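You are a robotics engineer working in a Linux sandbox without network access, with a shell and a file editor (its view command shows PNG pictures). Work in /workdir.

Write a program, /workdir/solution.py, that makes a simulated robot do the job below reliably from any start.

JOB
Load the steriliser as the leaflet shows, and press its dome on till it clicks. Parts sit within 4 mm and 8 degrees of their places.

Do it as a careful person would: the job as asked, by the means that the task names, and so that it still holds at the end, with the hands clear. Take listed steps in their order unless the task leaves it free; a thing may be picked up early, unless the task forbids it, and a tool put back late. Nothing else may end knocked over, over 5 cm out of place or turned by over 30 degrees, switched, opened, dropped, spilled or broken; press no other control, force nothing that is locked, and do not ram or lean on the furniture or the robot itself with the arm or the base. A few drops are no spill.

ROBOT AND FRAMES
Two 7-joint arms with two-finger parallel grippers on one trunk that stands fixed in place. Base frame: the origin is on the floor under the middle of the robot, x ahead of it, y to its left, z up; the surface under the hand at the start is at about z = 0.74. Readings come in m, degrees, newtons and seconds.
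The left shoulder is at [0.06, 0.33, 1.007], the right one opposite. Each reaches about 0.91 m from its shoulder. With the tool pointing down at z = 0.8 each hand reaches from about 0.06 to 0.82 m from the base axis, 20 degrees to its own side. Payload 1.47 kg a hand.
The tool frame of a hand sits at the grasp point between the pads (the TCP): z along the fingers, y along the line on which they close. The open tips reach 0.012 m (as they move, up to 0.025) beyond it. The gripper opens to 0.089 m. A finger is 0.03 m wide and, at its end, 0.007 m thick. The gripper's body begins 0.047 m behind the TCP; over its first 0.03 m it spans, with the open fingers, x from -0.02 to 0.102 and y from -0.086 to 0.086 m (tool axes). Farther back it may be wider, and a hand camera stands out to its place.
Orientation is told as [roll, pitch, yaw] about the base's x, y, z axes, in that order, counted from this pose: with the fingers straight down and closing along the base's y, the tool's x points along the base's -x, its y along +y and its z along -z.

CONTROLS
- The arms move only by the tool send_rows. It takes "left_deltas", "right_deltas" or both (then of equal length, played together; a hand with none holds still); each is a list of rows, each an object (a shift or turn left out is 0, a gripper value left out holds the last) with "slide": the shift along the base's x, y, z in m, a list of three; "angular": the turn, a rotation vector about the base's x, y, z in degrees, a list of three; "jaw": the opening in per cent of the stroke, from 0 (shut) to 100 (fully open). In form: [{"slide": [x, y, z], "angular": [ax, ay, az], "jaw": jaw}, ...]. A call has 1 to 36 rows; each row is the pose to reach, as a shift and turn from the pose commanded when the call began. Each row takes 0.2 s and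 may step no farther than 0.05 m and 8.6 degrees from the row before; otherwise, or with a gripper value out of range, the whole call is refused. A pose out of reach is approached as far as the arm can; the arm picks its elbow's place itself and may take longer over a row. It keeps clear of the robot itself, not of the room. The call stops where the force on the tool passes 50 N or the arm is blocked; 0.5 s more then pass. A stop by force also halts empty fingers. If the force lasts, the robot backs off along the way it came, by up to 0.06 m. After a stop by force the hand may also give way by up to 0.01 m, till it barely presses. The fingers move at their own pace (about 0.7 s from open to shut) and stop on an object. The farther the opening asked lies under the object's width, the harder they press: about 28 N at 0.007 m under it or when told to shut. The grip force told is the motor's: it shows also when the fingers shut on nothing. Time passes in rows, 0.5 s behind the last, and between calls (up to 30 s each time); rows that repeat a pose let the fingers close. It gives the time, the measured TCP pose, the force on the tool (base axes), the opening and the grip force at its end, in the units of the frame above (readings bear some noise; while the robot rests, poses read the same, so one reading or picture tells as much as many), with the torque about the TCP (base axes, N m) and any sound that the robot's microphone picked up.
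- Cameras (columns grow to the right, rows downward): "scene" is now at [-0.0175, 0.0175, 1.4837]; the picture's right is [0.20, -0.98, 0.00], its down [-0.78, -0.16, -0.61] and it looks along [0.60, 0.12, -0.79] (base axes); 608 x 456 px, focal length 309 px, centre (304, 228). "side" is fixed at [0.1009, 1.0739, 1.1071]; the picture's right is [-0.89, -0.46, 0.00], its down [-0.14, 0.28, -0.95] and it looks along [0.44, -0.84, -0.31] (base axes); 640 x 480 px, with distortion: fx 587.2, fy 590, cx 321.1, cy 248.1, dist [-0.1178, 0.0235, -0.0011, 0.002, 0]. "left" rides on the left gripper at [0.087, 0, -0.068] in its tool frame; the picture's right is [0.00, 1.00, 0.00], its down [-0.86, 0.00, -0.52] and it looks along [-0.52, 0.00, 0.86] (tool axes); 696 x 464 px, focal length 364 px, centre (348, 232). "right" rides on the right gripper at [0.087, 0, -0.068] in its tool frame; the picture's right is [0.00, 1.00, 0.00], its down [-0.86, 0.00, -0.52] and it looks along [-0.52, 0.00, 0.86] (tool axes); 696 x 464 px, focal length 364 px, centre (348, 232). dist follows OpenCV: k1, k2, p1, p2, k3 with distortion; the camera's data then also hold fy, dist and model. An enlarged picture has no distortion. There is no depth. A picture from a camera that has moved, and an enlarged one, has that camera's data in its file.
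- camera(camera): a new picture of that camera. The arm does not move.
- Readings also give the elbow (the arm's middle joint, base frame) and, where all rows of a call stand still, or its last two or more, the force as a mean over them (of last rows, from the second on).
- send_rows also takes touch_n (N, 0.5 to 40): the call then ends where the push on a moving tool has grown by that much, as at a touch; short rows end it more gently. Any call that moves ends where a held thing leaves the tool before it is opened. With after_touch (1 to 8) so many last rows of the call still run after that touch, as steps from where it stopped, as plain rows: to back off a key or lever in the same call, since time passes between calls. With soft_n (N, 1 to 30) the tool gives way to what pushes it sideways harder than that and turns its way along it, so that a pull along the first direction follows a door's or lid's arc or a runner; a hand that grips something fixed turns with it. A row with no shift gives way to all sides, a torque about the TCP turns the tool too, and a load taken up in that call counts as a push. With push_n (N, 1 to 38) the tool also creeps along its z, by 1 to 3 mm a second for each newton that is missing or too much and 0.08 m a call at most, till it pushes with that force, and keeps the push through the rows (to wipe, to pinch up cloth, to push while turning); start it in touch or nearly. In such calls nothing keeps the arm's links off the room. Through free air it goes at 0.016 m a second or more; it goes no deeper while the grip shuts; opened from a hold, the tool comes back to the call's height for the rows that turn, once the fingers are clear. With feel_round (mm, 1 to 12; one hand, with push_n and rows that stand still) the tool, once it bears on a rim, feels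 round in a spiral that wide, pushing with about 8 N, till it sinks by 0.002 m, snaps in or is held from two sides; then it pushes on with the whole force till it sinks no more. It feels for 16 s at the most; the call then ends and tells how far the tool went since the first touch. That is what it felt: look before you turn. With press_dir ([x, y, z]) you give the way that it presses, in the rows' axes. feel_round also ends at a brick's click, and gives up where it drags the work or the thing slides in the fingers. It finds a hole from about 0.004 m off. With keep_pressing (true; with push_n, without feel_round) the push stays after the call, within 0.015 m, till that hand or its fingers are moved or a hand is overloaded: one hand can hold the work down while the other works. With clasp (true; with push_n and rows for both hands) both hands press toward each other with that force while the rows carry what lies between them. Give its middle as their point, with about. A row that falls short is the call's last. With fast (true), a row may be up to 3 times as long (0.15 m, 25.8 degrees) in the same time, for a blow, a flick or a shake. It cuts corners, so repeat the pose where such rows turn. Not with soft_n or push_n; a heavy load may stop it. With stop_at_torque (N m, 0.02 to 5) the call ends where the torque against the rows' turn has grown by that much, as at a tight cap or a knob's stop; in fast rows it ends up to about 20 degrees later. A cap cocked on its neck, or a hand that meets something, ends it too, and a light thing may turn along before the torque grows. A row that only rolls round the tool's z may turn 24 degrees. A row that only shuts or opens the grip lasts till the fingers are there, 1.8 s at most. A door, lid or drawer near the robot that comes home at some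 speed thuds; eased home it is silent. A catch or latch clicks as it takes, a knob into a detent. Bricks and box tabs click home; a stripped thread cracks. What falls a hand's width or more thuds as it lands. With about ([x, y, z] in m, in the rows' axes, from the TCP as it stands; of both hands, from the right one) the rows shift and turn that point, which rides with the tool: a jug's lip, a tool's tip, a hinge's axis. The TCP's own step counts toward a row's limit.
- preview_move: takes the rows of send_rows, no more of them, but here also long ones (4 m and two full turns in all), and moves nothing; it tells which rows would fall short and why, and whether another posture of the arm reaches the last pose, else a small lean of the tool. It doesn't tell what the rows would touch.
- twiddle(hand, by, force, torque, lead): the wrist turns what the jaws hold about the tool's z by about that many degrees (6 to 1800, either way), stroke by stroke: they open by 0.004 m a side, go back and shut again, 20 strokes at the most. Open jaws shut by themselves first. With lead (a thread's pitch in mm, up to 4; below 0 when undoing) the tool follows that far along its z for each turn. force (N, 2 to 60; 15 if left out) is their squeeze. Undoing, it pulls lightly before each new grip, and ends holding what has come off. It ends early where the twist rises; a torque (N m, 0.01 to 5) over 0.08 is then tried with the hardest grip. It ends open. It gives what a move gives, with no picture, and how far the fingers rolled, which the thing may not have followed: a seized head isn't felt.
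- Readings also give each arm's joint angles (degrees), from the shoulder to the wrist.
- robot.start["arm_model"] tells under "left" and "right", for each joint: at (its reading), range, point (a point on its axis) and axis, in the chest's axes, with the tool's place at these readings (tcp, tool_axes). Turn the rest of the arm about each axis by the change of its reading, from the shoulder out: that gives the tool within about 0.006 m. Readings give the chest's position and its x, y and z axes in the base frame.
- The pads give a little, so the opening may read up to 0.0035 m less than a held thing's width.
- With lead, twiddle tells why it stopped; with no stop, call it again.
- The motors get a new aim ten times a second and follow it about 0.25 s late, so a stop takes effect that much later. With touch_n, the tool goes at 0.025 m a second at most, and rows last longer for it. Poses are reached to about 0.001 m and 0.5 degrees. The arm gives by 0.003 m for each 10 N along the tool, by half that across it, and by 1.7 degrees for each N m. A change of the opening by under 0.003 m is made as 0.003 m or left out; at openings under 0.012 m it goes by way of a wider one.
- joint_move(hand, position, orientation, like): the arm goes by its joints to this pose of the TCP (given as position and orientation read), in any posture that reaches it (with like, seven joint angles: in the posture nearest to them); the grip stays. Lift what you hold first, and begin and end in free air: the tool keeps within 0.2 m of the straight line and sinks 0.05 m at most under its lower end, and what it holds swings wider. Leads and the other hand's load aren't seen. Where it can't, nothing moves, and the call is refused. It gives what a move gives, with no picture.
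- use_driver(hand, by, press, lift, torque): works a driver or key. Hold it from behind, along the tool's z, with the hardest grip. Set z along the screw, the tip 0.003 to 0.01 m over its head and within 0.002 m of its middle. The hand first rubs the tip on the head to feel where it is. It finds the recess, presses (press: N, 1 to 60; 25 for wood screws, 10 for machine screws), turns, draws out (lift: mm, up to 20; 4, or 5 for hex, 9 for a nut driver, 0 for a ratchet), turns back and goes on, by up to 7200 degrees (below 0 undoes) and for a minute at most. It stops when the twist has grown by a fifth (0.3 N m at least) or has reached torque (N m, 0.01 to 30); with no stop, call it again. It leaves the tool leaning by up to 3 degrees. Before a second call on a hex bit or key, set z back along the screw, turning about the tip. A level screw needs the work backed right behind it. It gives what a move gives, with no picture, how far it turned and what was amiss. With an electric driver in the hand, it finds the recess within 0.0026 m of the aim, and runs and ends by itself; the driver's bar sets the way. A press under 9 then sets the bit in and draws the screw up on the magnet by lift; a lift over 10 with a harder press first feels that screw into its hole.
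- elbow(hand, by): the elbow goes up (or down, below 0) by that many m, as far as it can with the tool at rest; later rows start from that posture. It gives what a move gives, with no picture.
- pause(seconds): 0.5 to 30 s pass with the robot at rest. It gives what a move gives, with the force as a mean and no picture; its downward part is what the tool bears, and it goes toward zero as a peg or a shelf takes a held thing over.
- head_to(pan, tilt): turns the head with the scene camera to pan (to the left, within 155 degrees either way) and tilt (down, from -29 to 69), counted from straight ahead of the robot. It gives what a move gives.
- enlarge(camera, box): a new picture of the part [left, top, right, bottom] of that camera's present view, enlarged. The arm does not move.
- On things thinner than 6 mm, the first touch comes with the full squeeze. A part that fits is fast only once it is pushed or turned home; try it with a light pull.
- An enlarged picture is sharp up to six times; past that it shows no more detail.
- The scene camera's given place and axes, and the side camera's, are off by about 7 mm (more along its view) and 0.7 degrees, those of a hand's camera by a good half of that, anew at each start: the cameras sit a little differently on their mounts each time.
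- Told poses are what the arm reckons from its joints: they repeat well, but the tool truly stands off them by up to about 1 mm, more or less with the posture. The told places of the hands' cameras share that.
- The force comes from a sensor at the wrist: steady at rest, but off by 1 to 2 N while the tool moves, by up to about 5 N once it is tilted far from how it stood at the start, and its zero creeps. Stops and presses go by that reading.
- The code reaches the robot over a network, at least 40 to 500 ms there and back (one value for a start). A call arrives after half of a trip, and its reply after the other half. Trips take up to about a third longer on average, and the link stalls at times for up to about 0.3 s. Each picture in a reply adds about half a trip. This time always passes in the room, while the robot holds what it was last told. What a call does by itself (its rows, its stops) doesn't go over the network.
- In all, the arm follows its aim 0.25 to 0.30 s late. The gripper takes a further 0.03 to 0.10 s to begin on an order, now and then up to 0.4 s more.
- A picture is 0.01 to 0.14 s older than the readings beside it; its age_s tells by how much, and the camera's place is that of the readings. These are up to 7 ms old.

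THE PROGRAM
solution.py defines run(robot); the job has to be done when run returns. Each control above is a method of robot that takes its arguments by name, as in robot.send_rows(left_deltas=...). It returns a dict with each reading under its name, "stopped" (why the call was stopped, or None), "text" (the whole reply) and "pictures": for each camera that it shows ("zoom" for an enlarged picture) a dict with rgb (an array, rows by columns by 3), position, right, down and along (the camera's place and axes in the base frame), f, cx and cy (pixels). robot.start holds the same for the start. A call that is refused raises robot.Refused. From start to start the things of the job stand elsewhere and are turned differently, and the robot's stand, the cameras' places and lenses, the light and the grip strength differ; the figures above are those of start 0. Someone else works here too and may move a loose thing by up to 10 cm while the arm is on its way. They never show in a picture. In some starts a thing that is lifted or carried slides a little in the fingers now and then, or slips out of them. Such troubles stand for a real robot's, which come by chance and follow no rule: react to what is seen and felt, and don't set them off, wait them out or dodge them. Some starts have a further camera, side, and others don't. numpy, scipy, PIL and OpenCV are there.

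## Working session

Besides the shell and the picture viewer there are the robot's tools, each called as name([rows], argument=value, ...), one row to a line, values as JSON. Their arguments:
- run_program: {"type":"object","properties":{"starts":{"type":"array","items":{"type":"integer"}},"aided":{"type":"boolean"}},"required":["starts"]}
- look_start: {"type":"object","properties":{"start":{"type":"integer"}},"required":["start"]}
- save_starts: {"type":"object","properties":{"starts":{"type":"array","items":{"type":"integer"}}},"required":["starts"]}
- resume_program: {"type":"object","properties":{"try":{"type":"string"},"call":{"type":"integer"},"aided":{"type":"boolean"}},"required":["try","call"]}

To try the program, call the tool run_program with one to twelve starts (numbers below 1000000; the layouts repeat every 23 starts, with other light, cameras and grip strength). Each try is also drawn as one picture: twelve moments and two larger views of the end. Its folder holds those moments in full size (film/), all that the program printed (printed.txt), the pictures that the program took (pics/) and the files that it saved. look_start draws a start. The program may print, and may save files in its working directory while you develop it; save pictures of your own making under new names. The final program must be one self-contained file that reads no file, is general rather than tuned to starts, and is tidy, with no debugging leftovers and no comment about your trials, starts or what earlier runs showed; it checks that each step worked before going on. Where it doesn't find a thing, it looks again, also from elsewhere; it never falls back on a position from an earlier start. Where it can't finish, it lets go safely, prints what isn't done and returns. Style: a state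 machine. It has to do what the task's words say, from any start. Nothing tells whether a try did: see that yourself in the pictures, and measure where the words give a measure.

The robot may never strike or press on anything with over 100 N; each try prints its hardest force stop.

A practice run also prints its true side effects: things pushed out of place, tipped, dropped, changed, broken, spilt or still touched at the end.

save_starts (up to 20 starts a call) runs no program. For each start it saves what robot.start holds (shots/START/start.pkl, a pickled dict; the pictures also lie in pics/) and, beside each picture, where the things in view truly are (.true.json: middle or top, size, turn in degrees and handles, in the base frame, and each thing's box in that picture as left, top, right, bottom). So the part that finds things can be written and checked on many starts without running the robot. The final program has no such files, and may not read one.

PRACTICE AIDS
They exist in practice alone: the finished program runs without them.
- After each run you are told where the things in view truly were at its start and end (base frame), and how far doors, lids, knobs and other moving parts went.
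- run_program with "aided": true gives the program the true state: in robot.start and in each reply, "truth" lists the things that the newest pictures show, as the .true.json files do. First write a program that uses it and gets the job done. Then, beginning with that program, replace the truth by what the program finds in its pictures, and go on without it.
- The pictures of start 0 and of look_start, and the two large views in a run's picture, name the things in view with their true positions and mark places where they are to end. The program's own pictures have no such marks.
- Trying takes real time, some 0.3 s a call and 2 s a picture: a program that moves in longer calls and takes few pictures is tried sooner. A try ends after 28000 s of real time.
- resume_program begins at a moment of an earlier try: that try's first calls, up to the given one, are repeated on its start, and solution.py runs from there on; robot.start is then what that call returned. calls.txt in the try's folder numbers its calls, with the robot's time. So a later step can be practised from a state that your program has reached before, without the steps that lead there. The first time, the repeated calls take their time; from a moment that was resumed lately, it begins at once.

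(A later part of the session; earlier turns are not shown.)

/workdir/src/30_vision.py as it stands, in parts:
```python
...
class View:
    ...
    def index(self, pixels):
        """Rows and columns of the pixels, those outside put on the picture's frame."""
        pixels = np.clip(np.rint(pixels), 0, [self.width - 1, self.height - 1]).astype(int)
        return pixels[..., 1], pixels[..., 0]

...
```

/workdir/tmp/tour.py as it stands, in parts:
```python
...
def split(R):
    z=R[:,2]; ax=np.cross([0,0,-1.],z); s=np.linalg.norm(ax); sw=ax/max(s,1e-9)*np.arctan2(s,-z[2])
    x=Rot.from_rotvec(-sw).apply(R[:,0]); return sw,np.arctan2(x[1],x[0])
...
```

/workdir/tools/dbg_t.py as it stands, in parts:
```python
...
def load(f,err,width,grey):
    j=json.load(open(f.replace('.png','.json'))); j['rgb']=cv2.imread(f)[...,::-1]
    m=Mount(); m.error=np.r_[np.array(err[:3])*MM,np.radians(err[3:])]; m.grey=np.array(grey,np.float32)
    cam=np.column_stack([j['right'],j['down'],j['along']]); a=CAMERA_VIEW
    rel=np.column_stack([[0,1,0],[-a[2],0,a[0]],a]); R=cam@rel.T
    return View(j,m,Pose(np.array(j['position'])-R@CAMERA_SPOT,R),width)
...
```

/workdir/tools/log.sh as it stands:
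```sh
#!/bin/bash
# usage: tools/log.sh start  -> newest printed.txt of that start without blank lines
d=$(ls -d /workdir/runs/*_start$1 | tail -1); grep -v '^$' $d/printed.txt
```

```bash
cd /workdir; tools/log.sh 0 | cut -c1-330 | head -150
```

```text
SURVEY #0 t0
    mounts ['[-0.4 1.1 -2.1 0.1 0.1 -0.3]', '[-1.7 -2.8 0.2 -0.2 0.0 0.2]']
CALIBRATE #15 t20
    mounts ['[-0.7 1.2 -1.8 0.1 0.1 -0.3]', '[-2.4 -3.1 0.5 -0.2 0.1 0.1]']
    base e[-0.7 -0.8 -0.5] T0/0; rack e[-0.9 -0.3 0.2] T0/0 y0.2; dome e[-0.8 -1.3 -0.1] T0/0; soother e[-0.6 -0.3 1.4] T0/0; soother e[-0.8 -0.8 0.8] T59/59; collar e[-1.2 -1.1 -0.1] T0/0; collar e[-0.6 -0.3 -0.4] T0/0; teat e[-0.4 -1.2 0.6] T0/0; teat e[-0.6 -0.7 1.0] T0/0; collar e[-0.2 -0.6 -0.7] T0/0; teat e[-0.6 -0.5 0.9] 
MOVE #25 t56 left rack at [0.651 0.513 0.779] T0 -> [0.633 0.175 0.758] T0 merit -7.2 r12 open 37 att [22. -0. -0.] cpu4.0
APPROACH #25 t56
    fit#30 rack e[-1.3 -0.0 0.4] T0/0 y0.2 moved[-0.5 0.2 0.2] 0.1deg s0.83
      #34 send_ l n1 p[0.6501, 0.5129, 0.8106] w0.0236 g26.8 F[0.2, 0.2, 0.2] 
    fit#36 rack e[-1.0 -0.1 1.2] T0/0 y-0.2 moved[0.7 -0.0 1.0] 0.0deg s0.86
    fit#40 rack e[-0.8 -0.2 1.3] T0/0 y0.3 moved[-0.3 -0.2 -0.5] 0.1deg s0.82
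      #44 send_ l n6 p[0.6324, 0.176, 0.8287] w0.0236 g27.6 F[-0.7, 0.4, 1.4] TOUCH
INSPECT #47 t96
    rack off1.7 T0
MOVE #53 t105 left collar at [0.399 0.033 0.75 ] T0 -> [0.666 0.112 0.763] T0 merit -8.6 r21 open 55 att [-42.   0.   0.] cpu4.6
APPROACH #53 t105
    fit#56 collar e[0.1 -0.0 0.0] T0/0 moved[0.7 0.3 0.4] 0.0deg s1.00
      #59 send_ l n1 p[0.4019, 0.0309, 0.7687] w0.0416 g27.7 F[0.2, 0.0, 0.0] 
    fit#61 collar e[-0.1 0.2 0.6] T0/0 moved[-0.5 -0.4 0.1] 0.2deg s0.77
    fit#65 collar e[0.3 -0.4 0.9] T0/0 moved[0.4 -0.5 0.3] 0.0deg s0.66
    fit#65 rack e[0.4 -0.3 0.2] T0/0 y-0.3 moved[-0.0 0.3 -0.3] 0.1deg s0.83
    fit#74 collar e[-0.3 -0.2 0.1] T0/0 moved[-0.4 0.4 -0.3] 0.0deg s0.74
MOVE #74 t138 left collar at [0.35  0.237 0.749] T0 -> [0.654 0.242 0.762] T0 merit -7.7 r21 open 55 att [-26.   0.   0.] cpu2.5
APPROACH #74 t138
    fit#79 collar e[-0.1 -0.4 0.0] T0/0 moved[0.1 0.2 0.7] 0.0deg s0.99
      #82 send_ l n1 p[0.3556, 0.235, 0.7696] w0.042 g27.6 F[0.7, 0.4, -0.1] 
    fit#84 collar e[-0.7 0.3 1.1] T0/0 moved[0.3 -0.9 0.6] 0.2deg s0.86
    fit#89 collar e[-0.7 0.3 0.5] T0/0 moved[-1.2 -0.3 -0.1] 0.1deg s0.77
    fit#89 rack e[-0.1 -0.3 0.5] T0/0 y-0.3 moved[-0.5 -0.0 0.3] 0.1deg s0.83
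    fit#97 collar e[-0.7 -0.3 0.2] T0/0 moved[-0.1 -0.3 -0.3] 0.0deg s0.73
MOVE #97 t171 left collar at [ 0.442 -0.246  0.75 ] T0 -> [0.571 0.142 0.762] T0 merit -9.0 r21 open 55 att [-53.   0.  10.] cpu1.4
APPROACH #97 t171
    fit#102 collar e[0.4 -0.0 0.3] T0/0 moved[1.6 1.1 0.3] 0.0deg s1.00
      #108 send_ l n1 p[0.447, -0.2494, 0.7706] w0.0424 g27.5 F[0.2, -0.1, 0.4] 
    fit#110 collar e[-0.2 -0.1 0.8] T0/0 moved[-0.3 -0.1 0.2] 0.2deg s0.83
      #112 joint l n1 p[0.545, -0.0639, 0.9014] w0.0315 g0.0 F[-6.6, -5.2, 0.1] stopped (left hand): the held thing left the tool; the commanded pose is now the measured one heard: thud
carry interrupted: stopped (left hand): the held thing left the tool; the commanded pose is now the measured one
RECOVER #112 t194
    LOST collar e[-109.9 -158.4 -22.2] T0/0 [ 0.556 -0.045  0.75 ]
SEARCH #115 t198
    TRUTH#120 collar is at [0.54, -0.081, 0.75] T180
    fit#124 collar e[10.3 33.4 -5.9] T1/180 moved[-5.8 -2.2 -5.7] 1.3deg s0.07
    fit#124 collar e[8.3 34.1 -6.0] T0/180 moved[-2.0 0.8 -0.1] 0.0deg s0.07
    fit#124 collar e[-95.0 29.1 0.2] T0/0 moved[0.0 0.0 0.0] 0.0deg s0.00
    fit#124 collar e[-95.0 29.1 0.2] T0/0 moved[0.0 0.0 0.0] 0.0deg s0.00
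    fit#124 collar e[-0.2 -1.6 0.5] T0/180 moved[0.2 -0.5 -1.9] 0.0deg s0.51
    FOUND ['collar e[-0.4 -1.1 2.4] T3/180[ 0.54  -0.082  0.752]'] MISSING []
MOVE #124 t212 left collar at [ 0.54  -0.082  0.752] T3 -> [0.571 0.142 0.762] T0 merit -9.2 r21 open 55 att [-78.   2.  18.] cpu1.5
APPROACH #124 t212
    fit#129 collar e[0.7 0.0 2.8] T2/180 moved[1.1 1.1 0.4] 0.3deg s0.61
      #134 send_ l n1 p[0.5411, -0.0858, 0.7753] w0.042 g27.3 F[0.3, 0.1, 0.3] 
    fit#136 collar e[0.9 -1.3 3.4] T10/180 moved[-0.3 -1.7 0.3] 7.9deg s0.53
    fit#136 collar e[0.6 0.6 1.0] T5/180 moved[-0.6 0.1 7.0] 2.3deg s0.54
    fit#136 collar e[0.6 0.0 2.8] T2/180 moved[-0.5 -0.4 -9.2] 1.4deg s0.57
    fit#136 collar e[1.2 -2.6 4.8] T19/180 moved[0.0 -2.9 1.7] 3.2deg s0.60
    fit#136 collar e[1.0 -1.7 3.5] T22/180 moved[-0.2 -2.0 9.5] 6.1deg s0.64
    fit#136 collar e[1.3 -2.8 5.3] T19/180 moved[0.1 -3.1 -6.7] 3.3deg s0.60
    fit#136 collar e[0.5 0.3 3.4] T7/180 moved[-0.6 -0.3 0.4] 4.8deg s0.55
    fit#136 collar e[0.4 0.7 2.4] T5/180 moved[-0.7 0.1 8.3] 6.8deg s0.32
    fit#136 collar e[0.7 -0.2 4.4] T10/180 moved[-0.4 -0.8 -7.6] 2.6deg s0.55
    fit#136 collar e[0.9 -1.0 3.8] T30/180 moved[-0.4 -1.1 0.8] 0.1deg s0.64
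    fit#136 collar e[0.7 -0.7 3.0] T30/180 moved[-0.5 -0.8 9.0] 0.3deg s0.65
    fit#136 collar e[1.0 -1.3 4.7] T31/180 moved[-0.3 -1.4 -7.3] 0.9deg s0.59
    fit#136 collar e[0.6 -0.0 4.6] T15/180 moved[-0.5 -0.8 1.6] 11.2deg s0.40
    fit#136 collar e[0.4 0.5 3.5] T14/180 moved[-0.7 -0.2 9.5] 12.6deg s0.43
    fit#136 collar e[1.1 -1.4 7.4] T19/180 moved[-0.0 -2.1 -4.6] 7.4deg s0.34
    fit#141 collar e[-0.6 0.1 4.7] T0/151 moved[-0.9 -0.5 0.7] 0.1deg s0.47
    fit#141 collar e[-1.0 -0.2 2.2] T2/151 moved[-1.3 -0.8 7.2] 1.8deg s0.41
    fit#141 collar e[-0.3 0.5 7.2] T2/151 moved[-0.6 -0.1 -5.7] 2.4deg s0.43
    fit#141 collar e[-1.0 -0.4 -0.1] T16/151 moved[-1.5 -1.1 -4.1] 1.8deg s0.29
    fit#141 collar e[-1.3 -0.2 -7.4] T28/151 moved[-1.8 -0.9 -2.4] 14.1deg s0.47
    fit#141 collar e[1.3 1.1 13.9] T23/151 moved[0.8 0.5 1.0] 8.5deg s0.34
    fit#141 collar e[0.3 0.7 7.6] T10/151 moved[0.2 0.2 3.6] 3.4deg s0.35
    fit#141 collar e[0.1 0.3 4.7] T7/151 moved[-0.0 -0.2 9.7] 6.4deg s0.45
    fit#141 collar e[0.8 1.1 11.4] T14/151 moved[0.7 0.7 -1.6] 0.4deg s0.33
    fit#141 collar e[-1.6 -0.4 -3.9] T32/151 moved[-2.2 -1.2 -7.8] 4.0deg s0.44
    fit#141 collar e[-1.5 -0.3 -7.8] T31/151 moved[-2.1 -1.1 -2.7] 3.2deg s0.46
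    fit#141 collar e[0.8 0.8 11.8] T26/151 moved[0.2 0.1 -1.0] 2.0deg s0.25
    fit#141 collar e[-1.2 -0.0 2.8] T28/151 moved[-1.2 -0.4 -1.1] 0.4deg s0.37
    fit#141 collar e[-1.6 -0.2 -0.3] T27/151 moved[-1.5 -0.6 4.8] 1.2deg s0.43
    fit#141 collar e[0.6 0.8 11.7] T26/151 moved[0.6 0.4 -1.1] 2.2deg s0.25
    fit#141 rack e[-0.2 -0.3 0.5] T0/0 y-0.2 moved[-0.1 0.1 0.0] 0.2deg s0.82
      #143 send_ l n13 p[0.5652, 0.139, 0.8206] w0.0416 g27.7 F[0.7, -0.2, 0.3] TOUCH
set_down interrupted: the part met something on the way down
RECOVER #143 t244
    fit#146 collar e[-1.8 -0.5 5.6] T9/158 moved[-1.9 -0.6 0.9] 8.8deg s0.21
    fit#146 collar e[-2.7 -1.2 -1.9] T8/158 moved[-2.8 -1.3 2.4] 8.3deg s0.10
    fit#146 collar e[1.3 1.1 17.9] T17/158 moved[1.2 1.0 4.2] 17.3deg s0.41
    fit#146 collar e[0.1 -0.3 4.8] T22/158 moved[-0.2 -0.5 0.1] 8.1deg s0.40
    fit#146 collar e[-1.6 -0.6 -6.4] T26/158 moved[-1.9 -0.8 -2.1] 12.5deg s0.49
    fit#146 collar e[1.2 0.9 15.7] T20/158 moved[0.9 0.7 2.0] 6.0deg s0.42
    fit#146 collar e[-1.4 -0.4 0.0] T14/158 moved[-1.3 -0.4 -4.7] 0.4deg s0.49
    fit#146 collar e[-1.5 -0.4 -1.7] T12/158 moved[-1.4 -0.4 2.6] 2.0deg s0.51
    fit#146 collar e[0.8 0.8 11.7] T14/158 moved[0.9 0.8 -2.0] 0.1deg s0.28
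    fit#146 collar e[-0.5 -0.4 2.6] T26/158 moved[-0.9 -0.7 -2.1] 2.0deg s0.34
    fit#146 collar e[-1.9 -0.6 -6.9] T29/158 moved[-2.3 -0.9 -2.6] 0.9deg s0.44
    fit#146 collar e[0.8 0.9 12.4] T25/158 moved[0.4 0.6 -1.3] 3.1deg s0.45
    fit#146 collar e[-1.0 -0.1 3.0] T25/158 moved[-0.8 -0.0 -1.7] 3.5deg s0.44
    fit#146 collar e[-1.3 -0.3 1.5] T25/158 moved[-1.1 -0.2 5.9] 3.4deg s0.43
    fit#146 collar e[-0.9 -0.1 5.3] T27/158 moved[-0.7 -0.0 -8.3] 0.8deg s0.44
    fit#150 collar e[0.1 -2.3 -1.5] T1/170 moved[-0.4 0.1 -0.4] 0.8deg s0.42
    fit#150 collar e[0.0 -2.7 -3.1] T2/170 moved[-0.5 -0.4 7.0] 2.1deg s0.47
    fit#150 collar e[0.1 -2.1 -0.1] T1/170 moved[-0.4 0.3 -8.0] 0.9deg s0.53
    fit#150 collar e[0.0 -3.2 -1.7] T14/170 moved[-0.5 -1.0 -0.6] 0.4deg s0.37
    fit#150 collar e[0.2 -4.0 -4.9] T13/170 moved[-0.3 -1.8 5.2] 0.9deg s0.30
    fit#150 collar e[0.4 0.2 6.8] T18/170 moved[-0.1 2.3 -1.1] 3.9deg s0.30
    fit#150 collar e[0.2 -1.0 1.9] T11/170 moved[-0.3 1.5 3.0] 3.5deg s0.45
    fit#150 collar e[0.1 -3.6 -3.6] T15/170 moved[-0.4 -1.1 6.5] 0.7deg s0.35
    fit#150 collar e[0.2 -0.6 3.4] T12/170 moved[-0.2 2.0 -4.5] 1.8deg s0.45
    fit#150 collar e[0.2 -2.9 -4.3] T37/170 moved[-0.3 -0.9 -3.1] 9.2deg s0.33
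    fit#150 collar e[-0.1 -4.0 -7.8] T39/170 moved[-0.7 -2.0 2.3] 10.8deg s0.39
    fit#150 collar e[0.9 1.1 7.1] T34/170 moved[0.4 3.1 -0.8] 5.9deg s0.39
    fit#150 collar e[-0.2 -4.1 -2.1] T26/170 moved[-0.7 -1.4 -0.9] 2.1deg s0.43
    fit#150 collar e[-0.4 -5.4 -5.0] T27/170 moved[-0.9 -2.7 5.2] 1.5deg s0.40
    fit#150 collar e[0.2 -2.1 2.7] T26/170 moved[-0.2 0.6 -5.1] 2.4deg s0.37
    fit#150 rack e[-0.0 -0.6 0.4] T0/0 y-0.3 moved[2.1 0.7 -0.2] 0.0deg s0.90
      #153 send_ l n5 p[0.573, 0.1431, 0.8009] w0.0416 g27.5 F[0.4, 0.2, 0.4] TOUCH
    fit#157 collar e[0.1 -0.3 3.0] T0/180 moved[0.2 1.5 0.8] 0.0deg s0.73
MOVE #157 t260 left collar at [0.573 0.145 0.775] T0 -> [0.573 0.143 0.762] T0 merit -8.4 r21 open 55 att [ 34.   0. -10.] cpu1.6
APPROACH #157 t260
    fit#160 collar e[0.4 -0.1 3.1] T0/180 moved[0.3 0.2 0.1] 0.0deg s0.46
      #163 send_ l n1 p[0.5687, 0.142, 0.7969] w0.042 g27.5 F[1.0, 0.1, 0.3] 
    fit#165 collar e[0.8 1.0 2.3] T1/180 moved[1.4 0.4 -0.5] 1.1deg s0.23
    fit#165 collar e[-2.2 -0.4 -0.4] T2/180 moved[-1.6 -0.9 5.7] 1.8deg s0.29
    fit#165 collar e[-1.7 -0.3 17.4] T5/180 moved[-1.0 -0.8 5.5] 4.7deg s0.07
    fit#165 collar e[0.1 0.7 -0.1] T14/180 moved[0.6 0.1 -2.9] 0.7deg s0.34
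    fit#165 collar e[-1.9 -0.3 -1.9] T15/180 moved[-1.4 -1.0 4.2] 1.6deg s0.34
    fit#165 collar e[3.7 3.1 3.1] T12/180 moved[4.3 2.4 -8.8] 2.1deg s0.31
    fit#165 collar e[-2.5 -0.8 2.3] T10/180 moved[-1.7 -1.2 -0.6] 4.6deg s0.29
    fit#165 collar e[-4.0 -1.9 0.8] T8/180 moved[-3.1 -2.3 6.9] 5.7deg s0.23
    fit#165 collar e[-1.4 -0.2 14.6] T16/180 moved[-0.6 -0.7 2.8] 2.0deg s0.10
    fit#165 collar e[-1.6 -0.2 -2.0] T19/180 moved[-1.2 -0.9 -4.8] 9.2deg s0.38
    fit#165 collar e[-2.9 -1.0 -3.5] T22/180 moved[-2.5 -1.7 2.7] 6.1deg s0.35
    fit#165 collar e[-0.0 0.7 -0.4] T17/180 moved[0.3 -0.0 -12.2] 10.7deg s0.30
    fit#165 collar e[-3.7 -1.5 7.8] T31/180 moved[-2.7 -1.8 5.0] 3.1deg s0.06
    fit#165 collar e[2.0 2.2 -12.5] T26/180 moved[3.0 1.9 -6.3] 2.2deg s0.28
    fit#165 collar e[-1.2 0.1 11.6] T29/180 moved[-0.3 -0.2 -0.2] 0.6deg s0.17
carry interrupted: the part cannot be made out in the fingers
RECOVER #165 t274
    fit#168 collar e[-0.2 -0.1 2.5] T2/180 moved[0.7 -0.4 -0.4] 2.3deg s0.46
    fit#168 collar e[-0.1 0.0 1.8] T1/180 moved[0.8 -0.3 7.8] 0.9deg s0.36
    fit#168 collar e[0.1 0.1 2.8] T3/180 moved[1.0 -0.3 -9.1] 2.7deg s0.53
    fit#168 collar e[0.3 0.5 0.5] T14/180 moved[1.0 0.0 -2.5] 0.6deg s0.45
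    fit#168 collar e[-0.4 0.1 -0.2] T15/180 moved[0.3 -0.4 5.8] 1.0deg s0.44
    fit#168 collar e[1.0 0.9 1.2] T14/180 moved[1.7 0.4 -10.7] 0.5deg s0.43
    fit#168 collar e[0.2 0.1 3.0] T4/180 moved[1.2 -0.1 0.1] 10.1deg s0.54
    fit#168 collar e[-0.2 -0.1 2.7] T4/180 moved[0.8 -0.3 8.7] 10.7deg s0.54
    fit#168 collar e[-4.4 -1.9 16.3] T16/180 moved[-3.4 -2.2 4.3] 2.1deg s0.05
    fit#168 collar e[-0.4 0.2 -0.7] T18/180 moved[0.2 -0.4 -3.6] 9.4deg s0.44
    fit#168 collar e[-2.9 -1.1 -3.1] T22/180 moved[-2.3 -1.6 3.0] 5.4deg s0.41
```

```bash
cd /workdir && cat > tools/brief.sh <<'EOF'
#!/bin/bash
# usage: tools/brief.sh start -> condensed log
/workdir/tools/log.sh $1 | grep -E '^MOVE|interrupted|TRUTH|LOST|FOUND|heard|leant|^END|WATCH|Done|Not done|Error|^  File|SET_ASIDE| off[0-9]' | sed -E 's/; the commanded pose is now the measured one//; s/merit //; s/ +/ /g' | cut -c1-${2:-190}
EOF
chmod +x tools/brief.sh; tools/brief.sh 2; tools/brief.sh 6 | head -50; tools/log.sh 6 | tail -1; tools/log.sh 0 | tail -1
```

```text
MOVE #28 t74 left rack at [0.768 0.409 0.779] T0 -> [0.736 0.082 0.758] T0 -7.8 r12 open 37 att [ 8. 0. 20.] cpu4.8
 rack off1.9 T0
MOVE #59 t135 left collar at [ 0.495 -0.281 0.75 ] T0 -> [0.792 0.04 0.762] T0 -10.8 r21 open 55 att [-31. 0. 30.] cpu4.1
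grasp interrupted: the fingers did not close on the part
 LOST collar e[0.2 1.0 0.0] T0/0 [ 0.496 -0.282 0.75 ]
 TRUTH#73 collar is at [0.569, -0.231, 0.75] T0
 FOUND ['collar e[-0.9 1.4 -0.6] T0/0[ 0.568 -0.23 0.749]'] MISSING []
MOVE #77 t174 left collar at [ 0.568 -0.23 0.749] T0 -> [0.792 0.04 0.762] T0 -10.8 r21 open 55 att [-35. -0. 30.] cpu3.5
MOVE #104 t224 left collar at [ 0.534 -0.121 0.75 ] T0 -> [0.726 0.151 0.762] T0 -8.6 r21 open 55 att [-46. -0. 10.] cpu2.8
MOVE #126 t262 left collar at [ 0.53 -0.006 0.75 ] T0 -> [0.694 0.025 0.762] T0 -9.4 r21 open 55 att [-26. -0. 10.] cpu1.1
 rack off1.9 T0; collar off0.3 T0; collar off0.6 T0; collar off1.0 T0
MOVE #154 t307 left teat at [ 0.461 -0.173 0.76 ] T0 -> [0.792 0.04 0.781] T0 -11.8 r12.7 open 38 att [ 2. -0. 30.] cpu2.1
MOVE #178 t350 left teat at [ 0.465 -0.091 0.76 ] T0 -> [0.726 0.151 0.782] T0 -9.2 r12.7 open 38 att [-63. 0. -0.] cpu1.0
grasp interrupted: stopped in row 4 (left hand): the held thing left the tool
 LOST teat e[0.1 1.6 0.0] T0/0 [ 0.466 -0.091 0.759]
 TRUTH#197 teat is at [0.466, -0.091, 0.759] T0
 FOUND ['teat e[-0.7 1.8 0.6] T0/0[ 0.465 -0.089 0.76 ]'] MISSING []
MOVE #201 t389 left teat at [ 0.465 -0.089 0.76 ] T0 -> [0.726 0.151 0.782] T0 -9.2 r12.7 open 38 att [-52. 0. 0.] cpu1.2
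grasp interrupted: stopped in row 2 (left hand): the held thing left the tool
MOVE #229 t435 right teat at [ 0.506 -0.391 0.759] T0 -> [0.694 0.025 0.782] T0 -10.7 r12.7 open 38 att [28. 0. 10.] cpu0.6
 LOST collar e[0.6 0.7 -0.2] T0/0 [0.694 0.025 0.772]
 rack off1.9 T0; collar off0.4 T0; teat off0.4 T0; teat off1.0 T0; collar off1.2 T0; teat off1.0 T0
 TRUTH#265 collar is at [0.693, 0.024, 0.772] T0
 FOUND ['collar e[0.4 1.1 -0.1] T0/0[0.693 0.025 0.772]'] MISSING []
MOVE #269 t508 left soother at [0.572 0.334 0.76 ] T40 -> [0.777 0.138 0.768] T0 -11.9 r9.3 open 51 att [20. 0. 10.] cpu1.6
MOVE #289 t546 right soother at [ 0.486 -0.016 0.755] T58 -> [0.68 0.124 0.768] T0 -11.8 r9.3 open 51 att [ 79. -0. -18.] cpu0.8
 LOST collar e[-0.0 1.0 -0.1] T0/0 [0.725 0.151 0.772]
 rack off2.0 T0; teat off0.5 T0; soother off1.9 T0; soother off2.0 T0; teat off1.1 T0; collar off1.3 T0; teat off1.0 T0; collar off0.5 T0
 TRUTH#328 collar is at [0.725, 0.15, 0.772] T0
 FOUND ['collar e[0.3 0.9 0.4] T0/0[0.725 0.151 0.772]'] MISSING []
MOVE #332 t620 left bottle at [0.552 0.44 0.807] T0 -> [0.805 0.092 0.762] T0 -7.9 r24.5 open 62 att [-18. 0. 20.] cpu9.4
 LOST bottle e[-0.5 1.4 -0.9] T0/0 [0.806 0.091 0.817]
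 TRUTH#358 bottle is at [0.806, 0.09, 0.818] T0
 FOUND ['bottle e[0.2 1.2 -0.3] T0/0[0.806 0.091 0.818]'] MISSING []
MOVE #362 t683 left bottle at [0.493 0.547 0.796] T0 -> [0.746 0.012 0.762] T0 -7.3 r24.5 open 62 att [ 1. 0. 20.] cpu6.2
 LOST bottle e[-0.3 0.9 -1.2] T0/0 [0.746 0.012 0.817]
 TRUTH#387 bottle is at [0.746, 0.011, 0.818] T0
 FOUND ['bottle e[0.5 1.4 -0.7] T0/0[0.747 0.012 0.817]'] MISSING []
MOVE #391 t741 left bottle at [0.474 0.34 0.796] T0 -> [0.667 0.071 0.762] T0 -6.0 r24.5 open 62 att [10. 0. 10.] cpu3.8
 rack off1.7 T0; teat off0.5 T0; soother off1.9 T0; soother off2.0 T0; teat off1.1 T0; bottle off1.7 T0; collar off1.3 T0; teat off0.9 T0; collar off0.5 T0; collar off0.4 T0; bottle off1.4 T
MOVE #418 t791 right dome at [ 0.724 -0.258 0.819] T0 -> [0.737 0.082 0.77 ] T0 -9.2 r18 open 49 att [23. -0. 30.] cpu2.3
 rack off1.7 T0; dome off1.1 T0; teat off0.5 T0; soother off1.9 T0; soother off2.0 T0; teat off1.1 T0; bottle off1.7 T0; collar off1.3 T0; teat off0.9 T0; collar off0.5 T0; collar off0.4 T0;
 #469 send_ l n3 p[0.7435, 0.08, 0.9562] w0.0 g21.5 F[-10.7, 4.0, 29.3] heard: snap
 rack off1.7 T0; dome off0.4 T0; teat off0.5 T0; soother off1.9 T0; soother off2.0 T0; teat off1.1 T0; bottle off1.7 T0; collar off1.3 T0; teat off0.9 T0; collar off0.5 T0; collar off0.4 T0;
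Done: the steriliser is loaded and its dome has clicked.
END 479 911.7 cpu 93 real 894
MOVE #26 t58 left rack at [0.67 0.385 0.78 ] T0 -> [0.651 0.151 0.758] T0 -7.2 r12 open 37 att [ 8. 0. -0.] cpu3.8
 TRUTH#38 bottle is at [0.605, 0.551, 0.796] T0
 TRUTH#38 bottle is at [0.602, 0.501, 0.764] T90
 rack off0.9 T0
MOVE #53 t107 left collar at [0.475 0.074 0.75 ] T0 -> [0.683 0.213 0.762] T0 -7.9 r21 open 55 att [-30. -0. 0.] cpu5.0
MOVE #78 t144 left collar at [ 0.501 -0.118 0.75 ] T0 -> [0.672 0.084 0.763] T0 -8.8 r21 open 55 att [-41. -0. 10.] cpu2.6
MOVE #100 t176 left collar at [ 0.501 -0.044 0.75 ] T0 -> [0.584 0.13 0.763] T0 -8.0 r21 open 55 att [-38. -0. 10.] cpu1.4
 rack off0.9 T0; collar off0.8 T0; collar off0.3 T0; collar off0.5 T0
MOVE #126 t214 left teat at [ 0.421 -0.011 0.76 ] T0 -> [0.683 0.213 0.782] T0 -8.5 r12.7 open 38 att [-40. 0. 0.] cpu2.3
MOVE #151 t249 left teat at [ 0.437 -0.231 0.76 ] T0 -> [0.672 0.084 0.782] T0 -9.0 r12.7 open 38 att [-55. 0. 0.] cpu1.3
MOVE #169 t274 right teat at [ 0.544 -0.201 0.76 ] T0 -> [0.584 0.13 0.783] T0 -9.3 r12.7 open 38 att [45. 0. 10.] cpu0.7
 LOST collar e[0.3 0.5 1.0] T0/0 [0.683 0.214 0.773]
 LOST collar e[0.5 0.6 0.4] T0/0 [0.584 0.131 0.772]
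 LOST collar e[1.2 0.6 0.4] T0/0 [0.671 0.085 0.772]
 rack off0.8 T0; teat off1.2 T0; teat off1.0 T0; teat off1.1 T0
 TRUTH#198 collar is at [0.67, 0.084, 0.772] T0
 TRUTH#198 collar is at [0.683, 0.213, 0.772] T0
 TRUTH#198 collar is at [0.583, 0.13, 0.772] T0
 FOUND [] MISSING ['collar', 'collar', 'collar']
 FOUND ['collar e[0.4 1.2 -3.2] T4/0[0.583 0.131 0.769]', 'collar e[0.2 0.6 1.2] T14/0[0.683 0.214 0.773]'] MISSING ['collar']
 LOST bottle e[3.4 -10.9 0.8] T88/90 [0.605 0.49 0.765]
 FOUND ['bottle e[0.7 0.6 0.1] T91/90[0.603 0.502 0.764]'] MISSING ['collar']
 FOUND ['collar e[0.7 -0.0 -0.0] T14/0[0.671 0.084 0.772]'] MISSING []
MOVE #222 t358 left collar at [0.683 0.214 0.773] T14 -> [0.684 0.213 0.763] T0 -10.0 r21 open 55 att [-3. 4. -4.] cpu2.1
 TRUTH#234 teat is at [0.684, 0.211, 0.851] T0
carry interrupted: the part cannot be made out in the fingers
 TRUTH#237 teat is at [0.683, 0.212, 0.891] T0
carry interrupted: the part cannot be made out in the fingers
 TRUTH#240 teat is at [0.684, 0.212, 0.932] T0
carry interrupted: the part cannot be made out in the fingers
SET_ASIDE #242 t386
 TRUTH#243 teat is at [0.683, 0.212, 0.971] T0
 TRUTH#245 teat is at [0.453, -0.06, 0.824] T8
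 TRUTH#254 teat is at [0.45, -0.062, 0.779] T0
MOVE #254 t404 left collar at [ 0.45 -0.06 0.75] T0 -> [0.684 0.213 0.763] T0 -8.4 r21 open 55 att [-46. 0. -0.] cpu2.7
 TRUTH#263 teat is at [0.45, -0.062, 0.829] T0
carry interrupted: the part cannot be made out in the fingers
 TRUTH#266 teat is at [0.45, -0.062, 0.869] T0
carry interrupted: the part cannot be made out in the fingers
 TRUTH#269 teat is at [0.449, -0.062, 0.909] T0
carry interrupted: the part cannot be made out in the fingers
SET_ASIDE #271 t426
 TRUTH#272 teat is at [0.45, -0.062, 0.949] T0
 TRUTH#274 teat is at [0.457, 0.042, 0.821] T20
 TRUTH#280 teat is at [0.451, 0.046, 0.779] T0
MOVE #280 t440 left collar at [0.447 0.054 0.751] T0 -> [0.684 0.213 0.763] T0 -8.4 r21 open 55 att [-34. -0. -0.] cpu2.8
 TRUTH#288 teat is at [0.451, 0.046, 0.83] T0
carry interrupted: the part cannot be made out in the fingers
 TRUTH#291 teat is at [0.451, 0.046, 0.87] T0
carry interrupted: the part cannot be made out in the fingers
END 1060 1676.6 cpu 266 real 1761
END 501 702.3 cpu 83 real 762
```

```bash
cd /workdir && tools/brief.sh 0 | tail -n +9 | head -40; tools/log.sh 2 | sed -n '/^MOVE #178/,/^MOVE #229/p' | grep -v 'teat e.*s0.[0-3]' | cut -c1-200; ls runs/015_start0/pics | sort -n | head -70 | tr '\n' ' '
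```

```text
 TRUTH#120 collar is at [0.54, -0.081, 0.75] T180
 FOUND ['collar e[-0.4 -1.1 2.4] T3/180[ 0.54 -0.082 0.752]'] MISSING []
MOVE #124 t212 left collar at [ 0.54 -0.082 0.752] T3 -> [0.571 0.142 0.762] T0 -9.2 r21 open 55 att [-78. 2. 18.] cpu1.5
set_down interrupted: the part met something on the way down
MOVE #157 t260 left collar at [0.573 0.145 0.775] T0 -> [0.573 0.143 0.762] T0 -8.4 r21 open 55 att [ 34. 0. -10.] cpu1.6
carry interrupted: the part cannot be made out in the fingers
carry interrupted: the part cannot be made out in the fingers
carry interrupted: the part cannot be made out in the fingers
SET_ASIDE #177 t287
 TRUTH#190 collar is at [0.706, 0.388, 0.75] T180
MOVE #190 t304 left collar at [0.705 0.388 0.751] T0 -> [0.573 0.143 0.762] T0 -8.4 r21 open 55 att [ 2. -0. 10.] cpu1.0
carry interrupted: the part cannot be made out in the fingers
carry interrupted: the part cannot be made out in the fingers
carry interrupted: the part cannot be made out in the fingers
SET_ASIDE #213 t333
MOVE #224 t351 left collar at [0.378 0.022 0.751] T0 -> [0.573 0.143 0.762] T0 -8.3 r21 open 55 att [-50. -0. -10.] cpu1.7
carry interrupted: the part cannot be made out in the fingers
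carry interrupted: the part cannot be made out in the fingers
carry interrupted: the part cannot be made out in the fingers
SET_ASIDE #253 t383
MOVE #265 t399 left collar at [0.7 0.391 0.751] T0 -> [0.573 0.143 0.762] T0 -8.4 r21 open 55 att [-0. -0. 0.] cpu1.1
SET_ASIDE #277 t414
MOVE #289 t430 left collar at [0.703 0.39 0.751] T0 -> [0.573 0.143 0.762] T0 -8.4 r21 open 55 att [ 3. -0. 10.] cpu1.1
carry interrupted: the part cannot be made out in the fingers
SET_ASIDE #310 t455
SET_ASIDE #311 t455
MOVE #322 t474 left collar at [0.379 0.021 0.751] T0 -> [0.573 0.143 0.762] T0 -8.3 r21 open 55 att [-43. -0. -10.] cpu1.4
carry interrupted: the part cannot be made out in the fingers
carry interrupted: the part cannot be made out in the fingers
carry interrupted: the part cannot be made out in the fingers
SET_ASIDE #350 t505
MOVE #364 t523 left collar at [0.7 0.387 0.751] T0 -> [0.573 0.143 0.762] T0 -8.4 r21 open 55 att [7. 0. 0.] cpu1.1
carry interrupted: the part cannot be made out in the fingers
carry interrupted: the part cannot be made out in the fingers
carry interrupted: the part cannot be made out in the fingers
SET_ASIDE #386 t549
MOVE #398 t565 left collar at [0.554 0.393 0.751] T0 -> [0.573 0.143 0.762] T0 -8.3 r21 open 55 att [ 8. -0. -10.] cpu1.1
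carry interrupted: the part cannot be made out in the fingers
carry interrupted: the part cannot be made out in the fingers
carry interrupted: the part cannot be made out in the fingers
MOVE #178 t350 left teat at [ 0.465 -0.091  0.76 ] T0 -> [0.726 0.151 0.782] T0 merit -9.2 r12.7 open 38 att [-63.   0.  -0.] cpu1.0
APPROACH #178 t350
    fit#181 teat e[-0.3 1.1 0.7] T0/0 moved[0.7 -0.7 -0.2] 0.1deg s1.00
      #187 send_ l n1 p[0.4649, -0.0891, 0.771] w0.022 g6.4 F[-0.1, -0.1, 0.2] 
      #188 send_ l n4 p[0.4648, -0.0887, 0.8215] w0.0213 g0.1 F[-0.2, -0.1, -0.1] stopped in row 4 (left hand): the held thing left the tool; the commanded pose is now the measured one
grasp interrupted: stopped in row 4 (left hand): the held thing left the tool; the commanded pose is now the measured one
RECOVER #188 t367
    LOST teat e[0.1 1.6 0.0] T0/0 [ 0.466 -0.091  0.759]
SEARCH #191 t371
    TRUTH#197 teat is at [0.466, -0.091, 0.759] T0
    FOUND ['teat e[-0.7 1.8 0.6] T0/0[ 0.465 -0.089  0.76 ]'] MISSING []
MOVE #201 t389 left teat at [ 0.465 -0.089  0.76 ] T0 -> [0.726 0.151 0.782] T0 merit -9.2 r12.7 open 38 att [-52.   0.   0.] cpu1.2
APPROACH #201 t389
    fit#206 teat e[-0.2 1.0 0.6] T0/0 moved[0.4 -0.7 -0.0] 0.1deg s0.98
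      #212 send_ l n1 p[0.4638, -0.0876, 0.7703] w0.0217 g5.1 F[-0.2, -0.6, 0.3] 
      #213 send_ l n4 p[0.4633, -0.0872, 0.7826] w0.0224 g3.3 F[-0.4, 0.0, -0.2] stopped in row 2 (left hand): the held thing left the tool; the commanded pose is now the measured one
grasp interrupted: stopped in row 2 (left hand): the held thing left the tool; the commanded pose is now the measured one
RECOVER #213 t413
    fit#216 teat e[0.7 0.5 1.2] T0/0 moved[1.7 -1.2 -2.9] 0.2deg s0.91
    fit#220 teat e[0.2 0.7 1.1] T0/0 moved[-0.6 1.0 0.6] 0.1deg s0.80
    fit#220 rack e[0.4 0.4 -0.0] T0/0 y0.3 moved[-0.6 -0.5 -0.0] 0.1deg s0.78
      #225 send_ l n5 p[0.7222, 0.1529, 0.815] w0.0247 g14.2 F[0.1, -0.3, 0.7] TOUCH
    fit#229 teat e[0.4 0.4 0.8] T0/0 moved[0.1 -0.1 -0.3] 0.1deg s0.98
MOVE #229 t435 right teat at [ 0.506 -0.391  0.759] T0 -> [0.694 0.025 0.782] T0 merit -10.7 r12.7 open 38 att [28.  0. 10.] cpu0.6
000_left.json 000_left.png 000_right.json 000_right.png 000_scene.json 000_scene.png 000_side.json 000_side.png 001_left.json 001_left.png 002_right.json 002_right.png 004_right.json 004_right.png 007_right.json 007_right.png 009_right.json 009_right.png 013_left.json 013_left.png 016_left.json 016_left.png 018_left.json 018_left.png 021_left.json 021_left.png 023_left.json 023_left.png 028_right.json 028_right.png 031_right.json 031_right.png 037_left.json 037_left.png 045_left.json 045_left.png 050_left.json 050_left.png 061_left.json 061_left.png 063_left.json 063_left.png 066_left.json 066_left.png 070_left.json 070_left.png 076_left.json 076_left.png 081_left.json 081_left.png 091_left.json 091_left.png 097_left.json 097_left.png 103_left.json 103_left.png 109_left.json 109_left.png 118_left.json 118_left.png 124_left.json 124_left.png 133_left.json 133_left.png 144_right.json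 144_right.png 146_right.json 146_right.png 149_right.json 149_right.png 
```

```bash
cd /workdir && ls runs/015_start0/pics | grep png | sort -n | sed -n 35,46p | tr '\n' ' '; python3 - <<'EOF'
import cv2,numpy as np,json,glob
d='runs/015_start0/pics/'
fs=sorted(glob.glob(d+'*_*.png'))
names=[f.split('/')[-1] for f in fs]
i=names.index('144_right.png')
tiles=[]
for f in [d+'124_left.png',d+'133_left.png']+fs[i:i+6]:
    j=json.load(open(f[:-4]+'.json')); im=cv2.imread(f)
    p=np.array([0.54,-0.081,0.75]) if f>d+'134' else np.array([0.443,-0.245,0.75 if '124' in f else 0.80])
    v=p-j['position']; z=v@j['along']; u=j['cx']+j['f']*(v@j['right'])/z; w=j['cy']+j['f']*(v@j['down'])/z
    r=int(0.04*j['f']/z) if len(tiles)<6 else 150
    if len(tiles)>=6: u,w=348,260
    t=cv2.getRectSubPix(im,(2*r,2*r),(float(u),float(w))); t=cv2.resize(t,(320,320),interpolation=cv2.INTER_CUBIC); cv2.putText(t,f.split('/')[-1],(3,14),0,.5,(0,255,255)); tiles.append(t)
cv2.imwrite('tmp/m.png',np.vstack([np.hstack(tiles[:4]),np.hstack(tiles[4:])]))
EOF
```

```text
149_right.png 155_left.png 162_left.png 168_left.png 173_left.png 178_left.png 185_left.png 189_left.png 194_left.png 197_left.png 200_left.png 203_left.png 
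```

View /workdir/tmp/m.png

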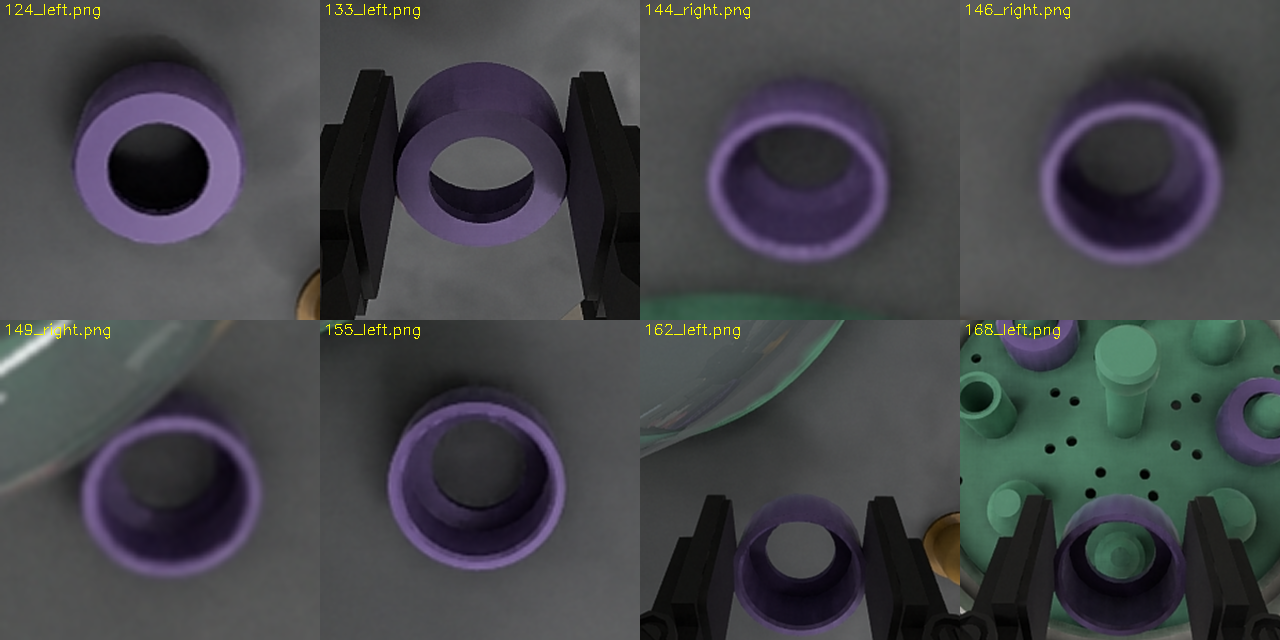

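```bash
cd /workdir && tools/log.sh 6 | sed -n '/^INSPECT #19/,/^SEARCH/p' | cut -c1-150 | head -20; tools/log.sh 6 | grep -n '^INSPECT' | head -3; grep -n camera runs/015_start6/calls.txt | awk '$2>290 && $2<315' | tr '\n' ';'; ls runs/015_start6/pics | grep png | sort -n | awk -F_ '$1>215 && $1<260' | tr '\n' ' '
```

```text
15:INSPECT #47 t97
41:INSPECT #120 t204
82:INSPECT #188 t303
182:182 293.7 s camera;188:188 303.1 s camera;192:192 309.4 s camera;194:194 313.4 s camera;219_right.png 223_left.png 226_left.png 228_left.png 230_left.png 232_left.png 234_left.png 236_left.png 239_left.png 241_left.png 243_left.png 245_left.png 247_left.png 252_right.png 254_right.png 256_right.png 
```

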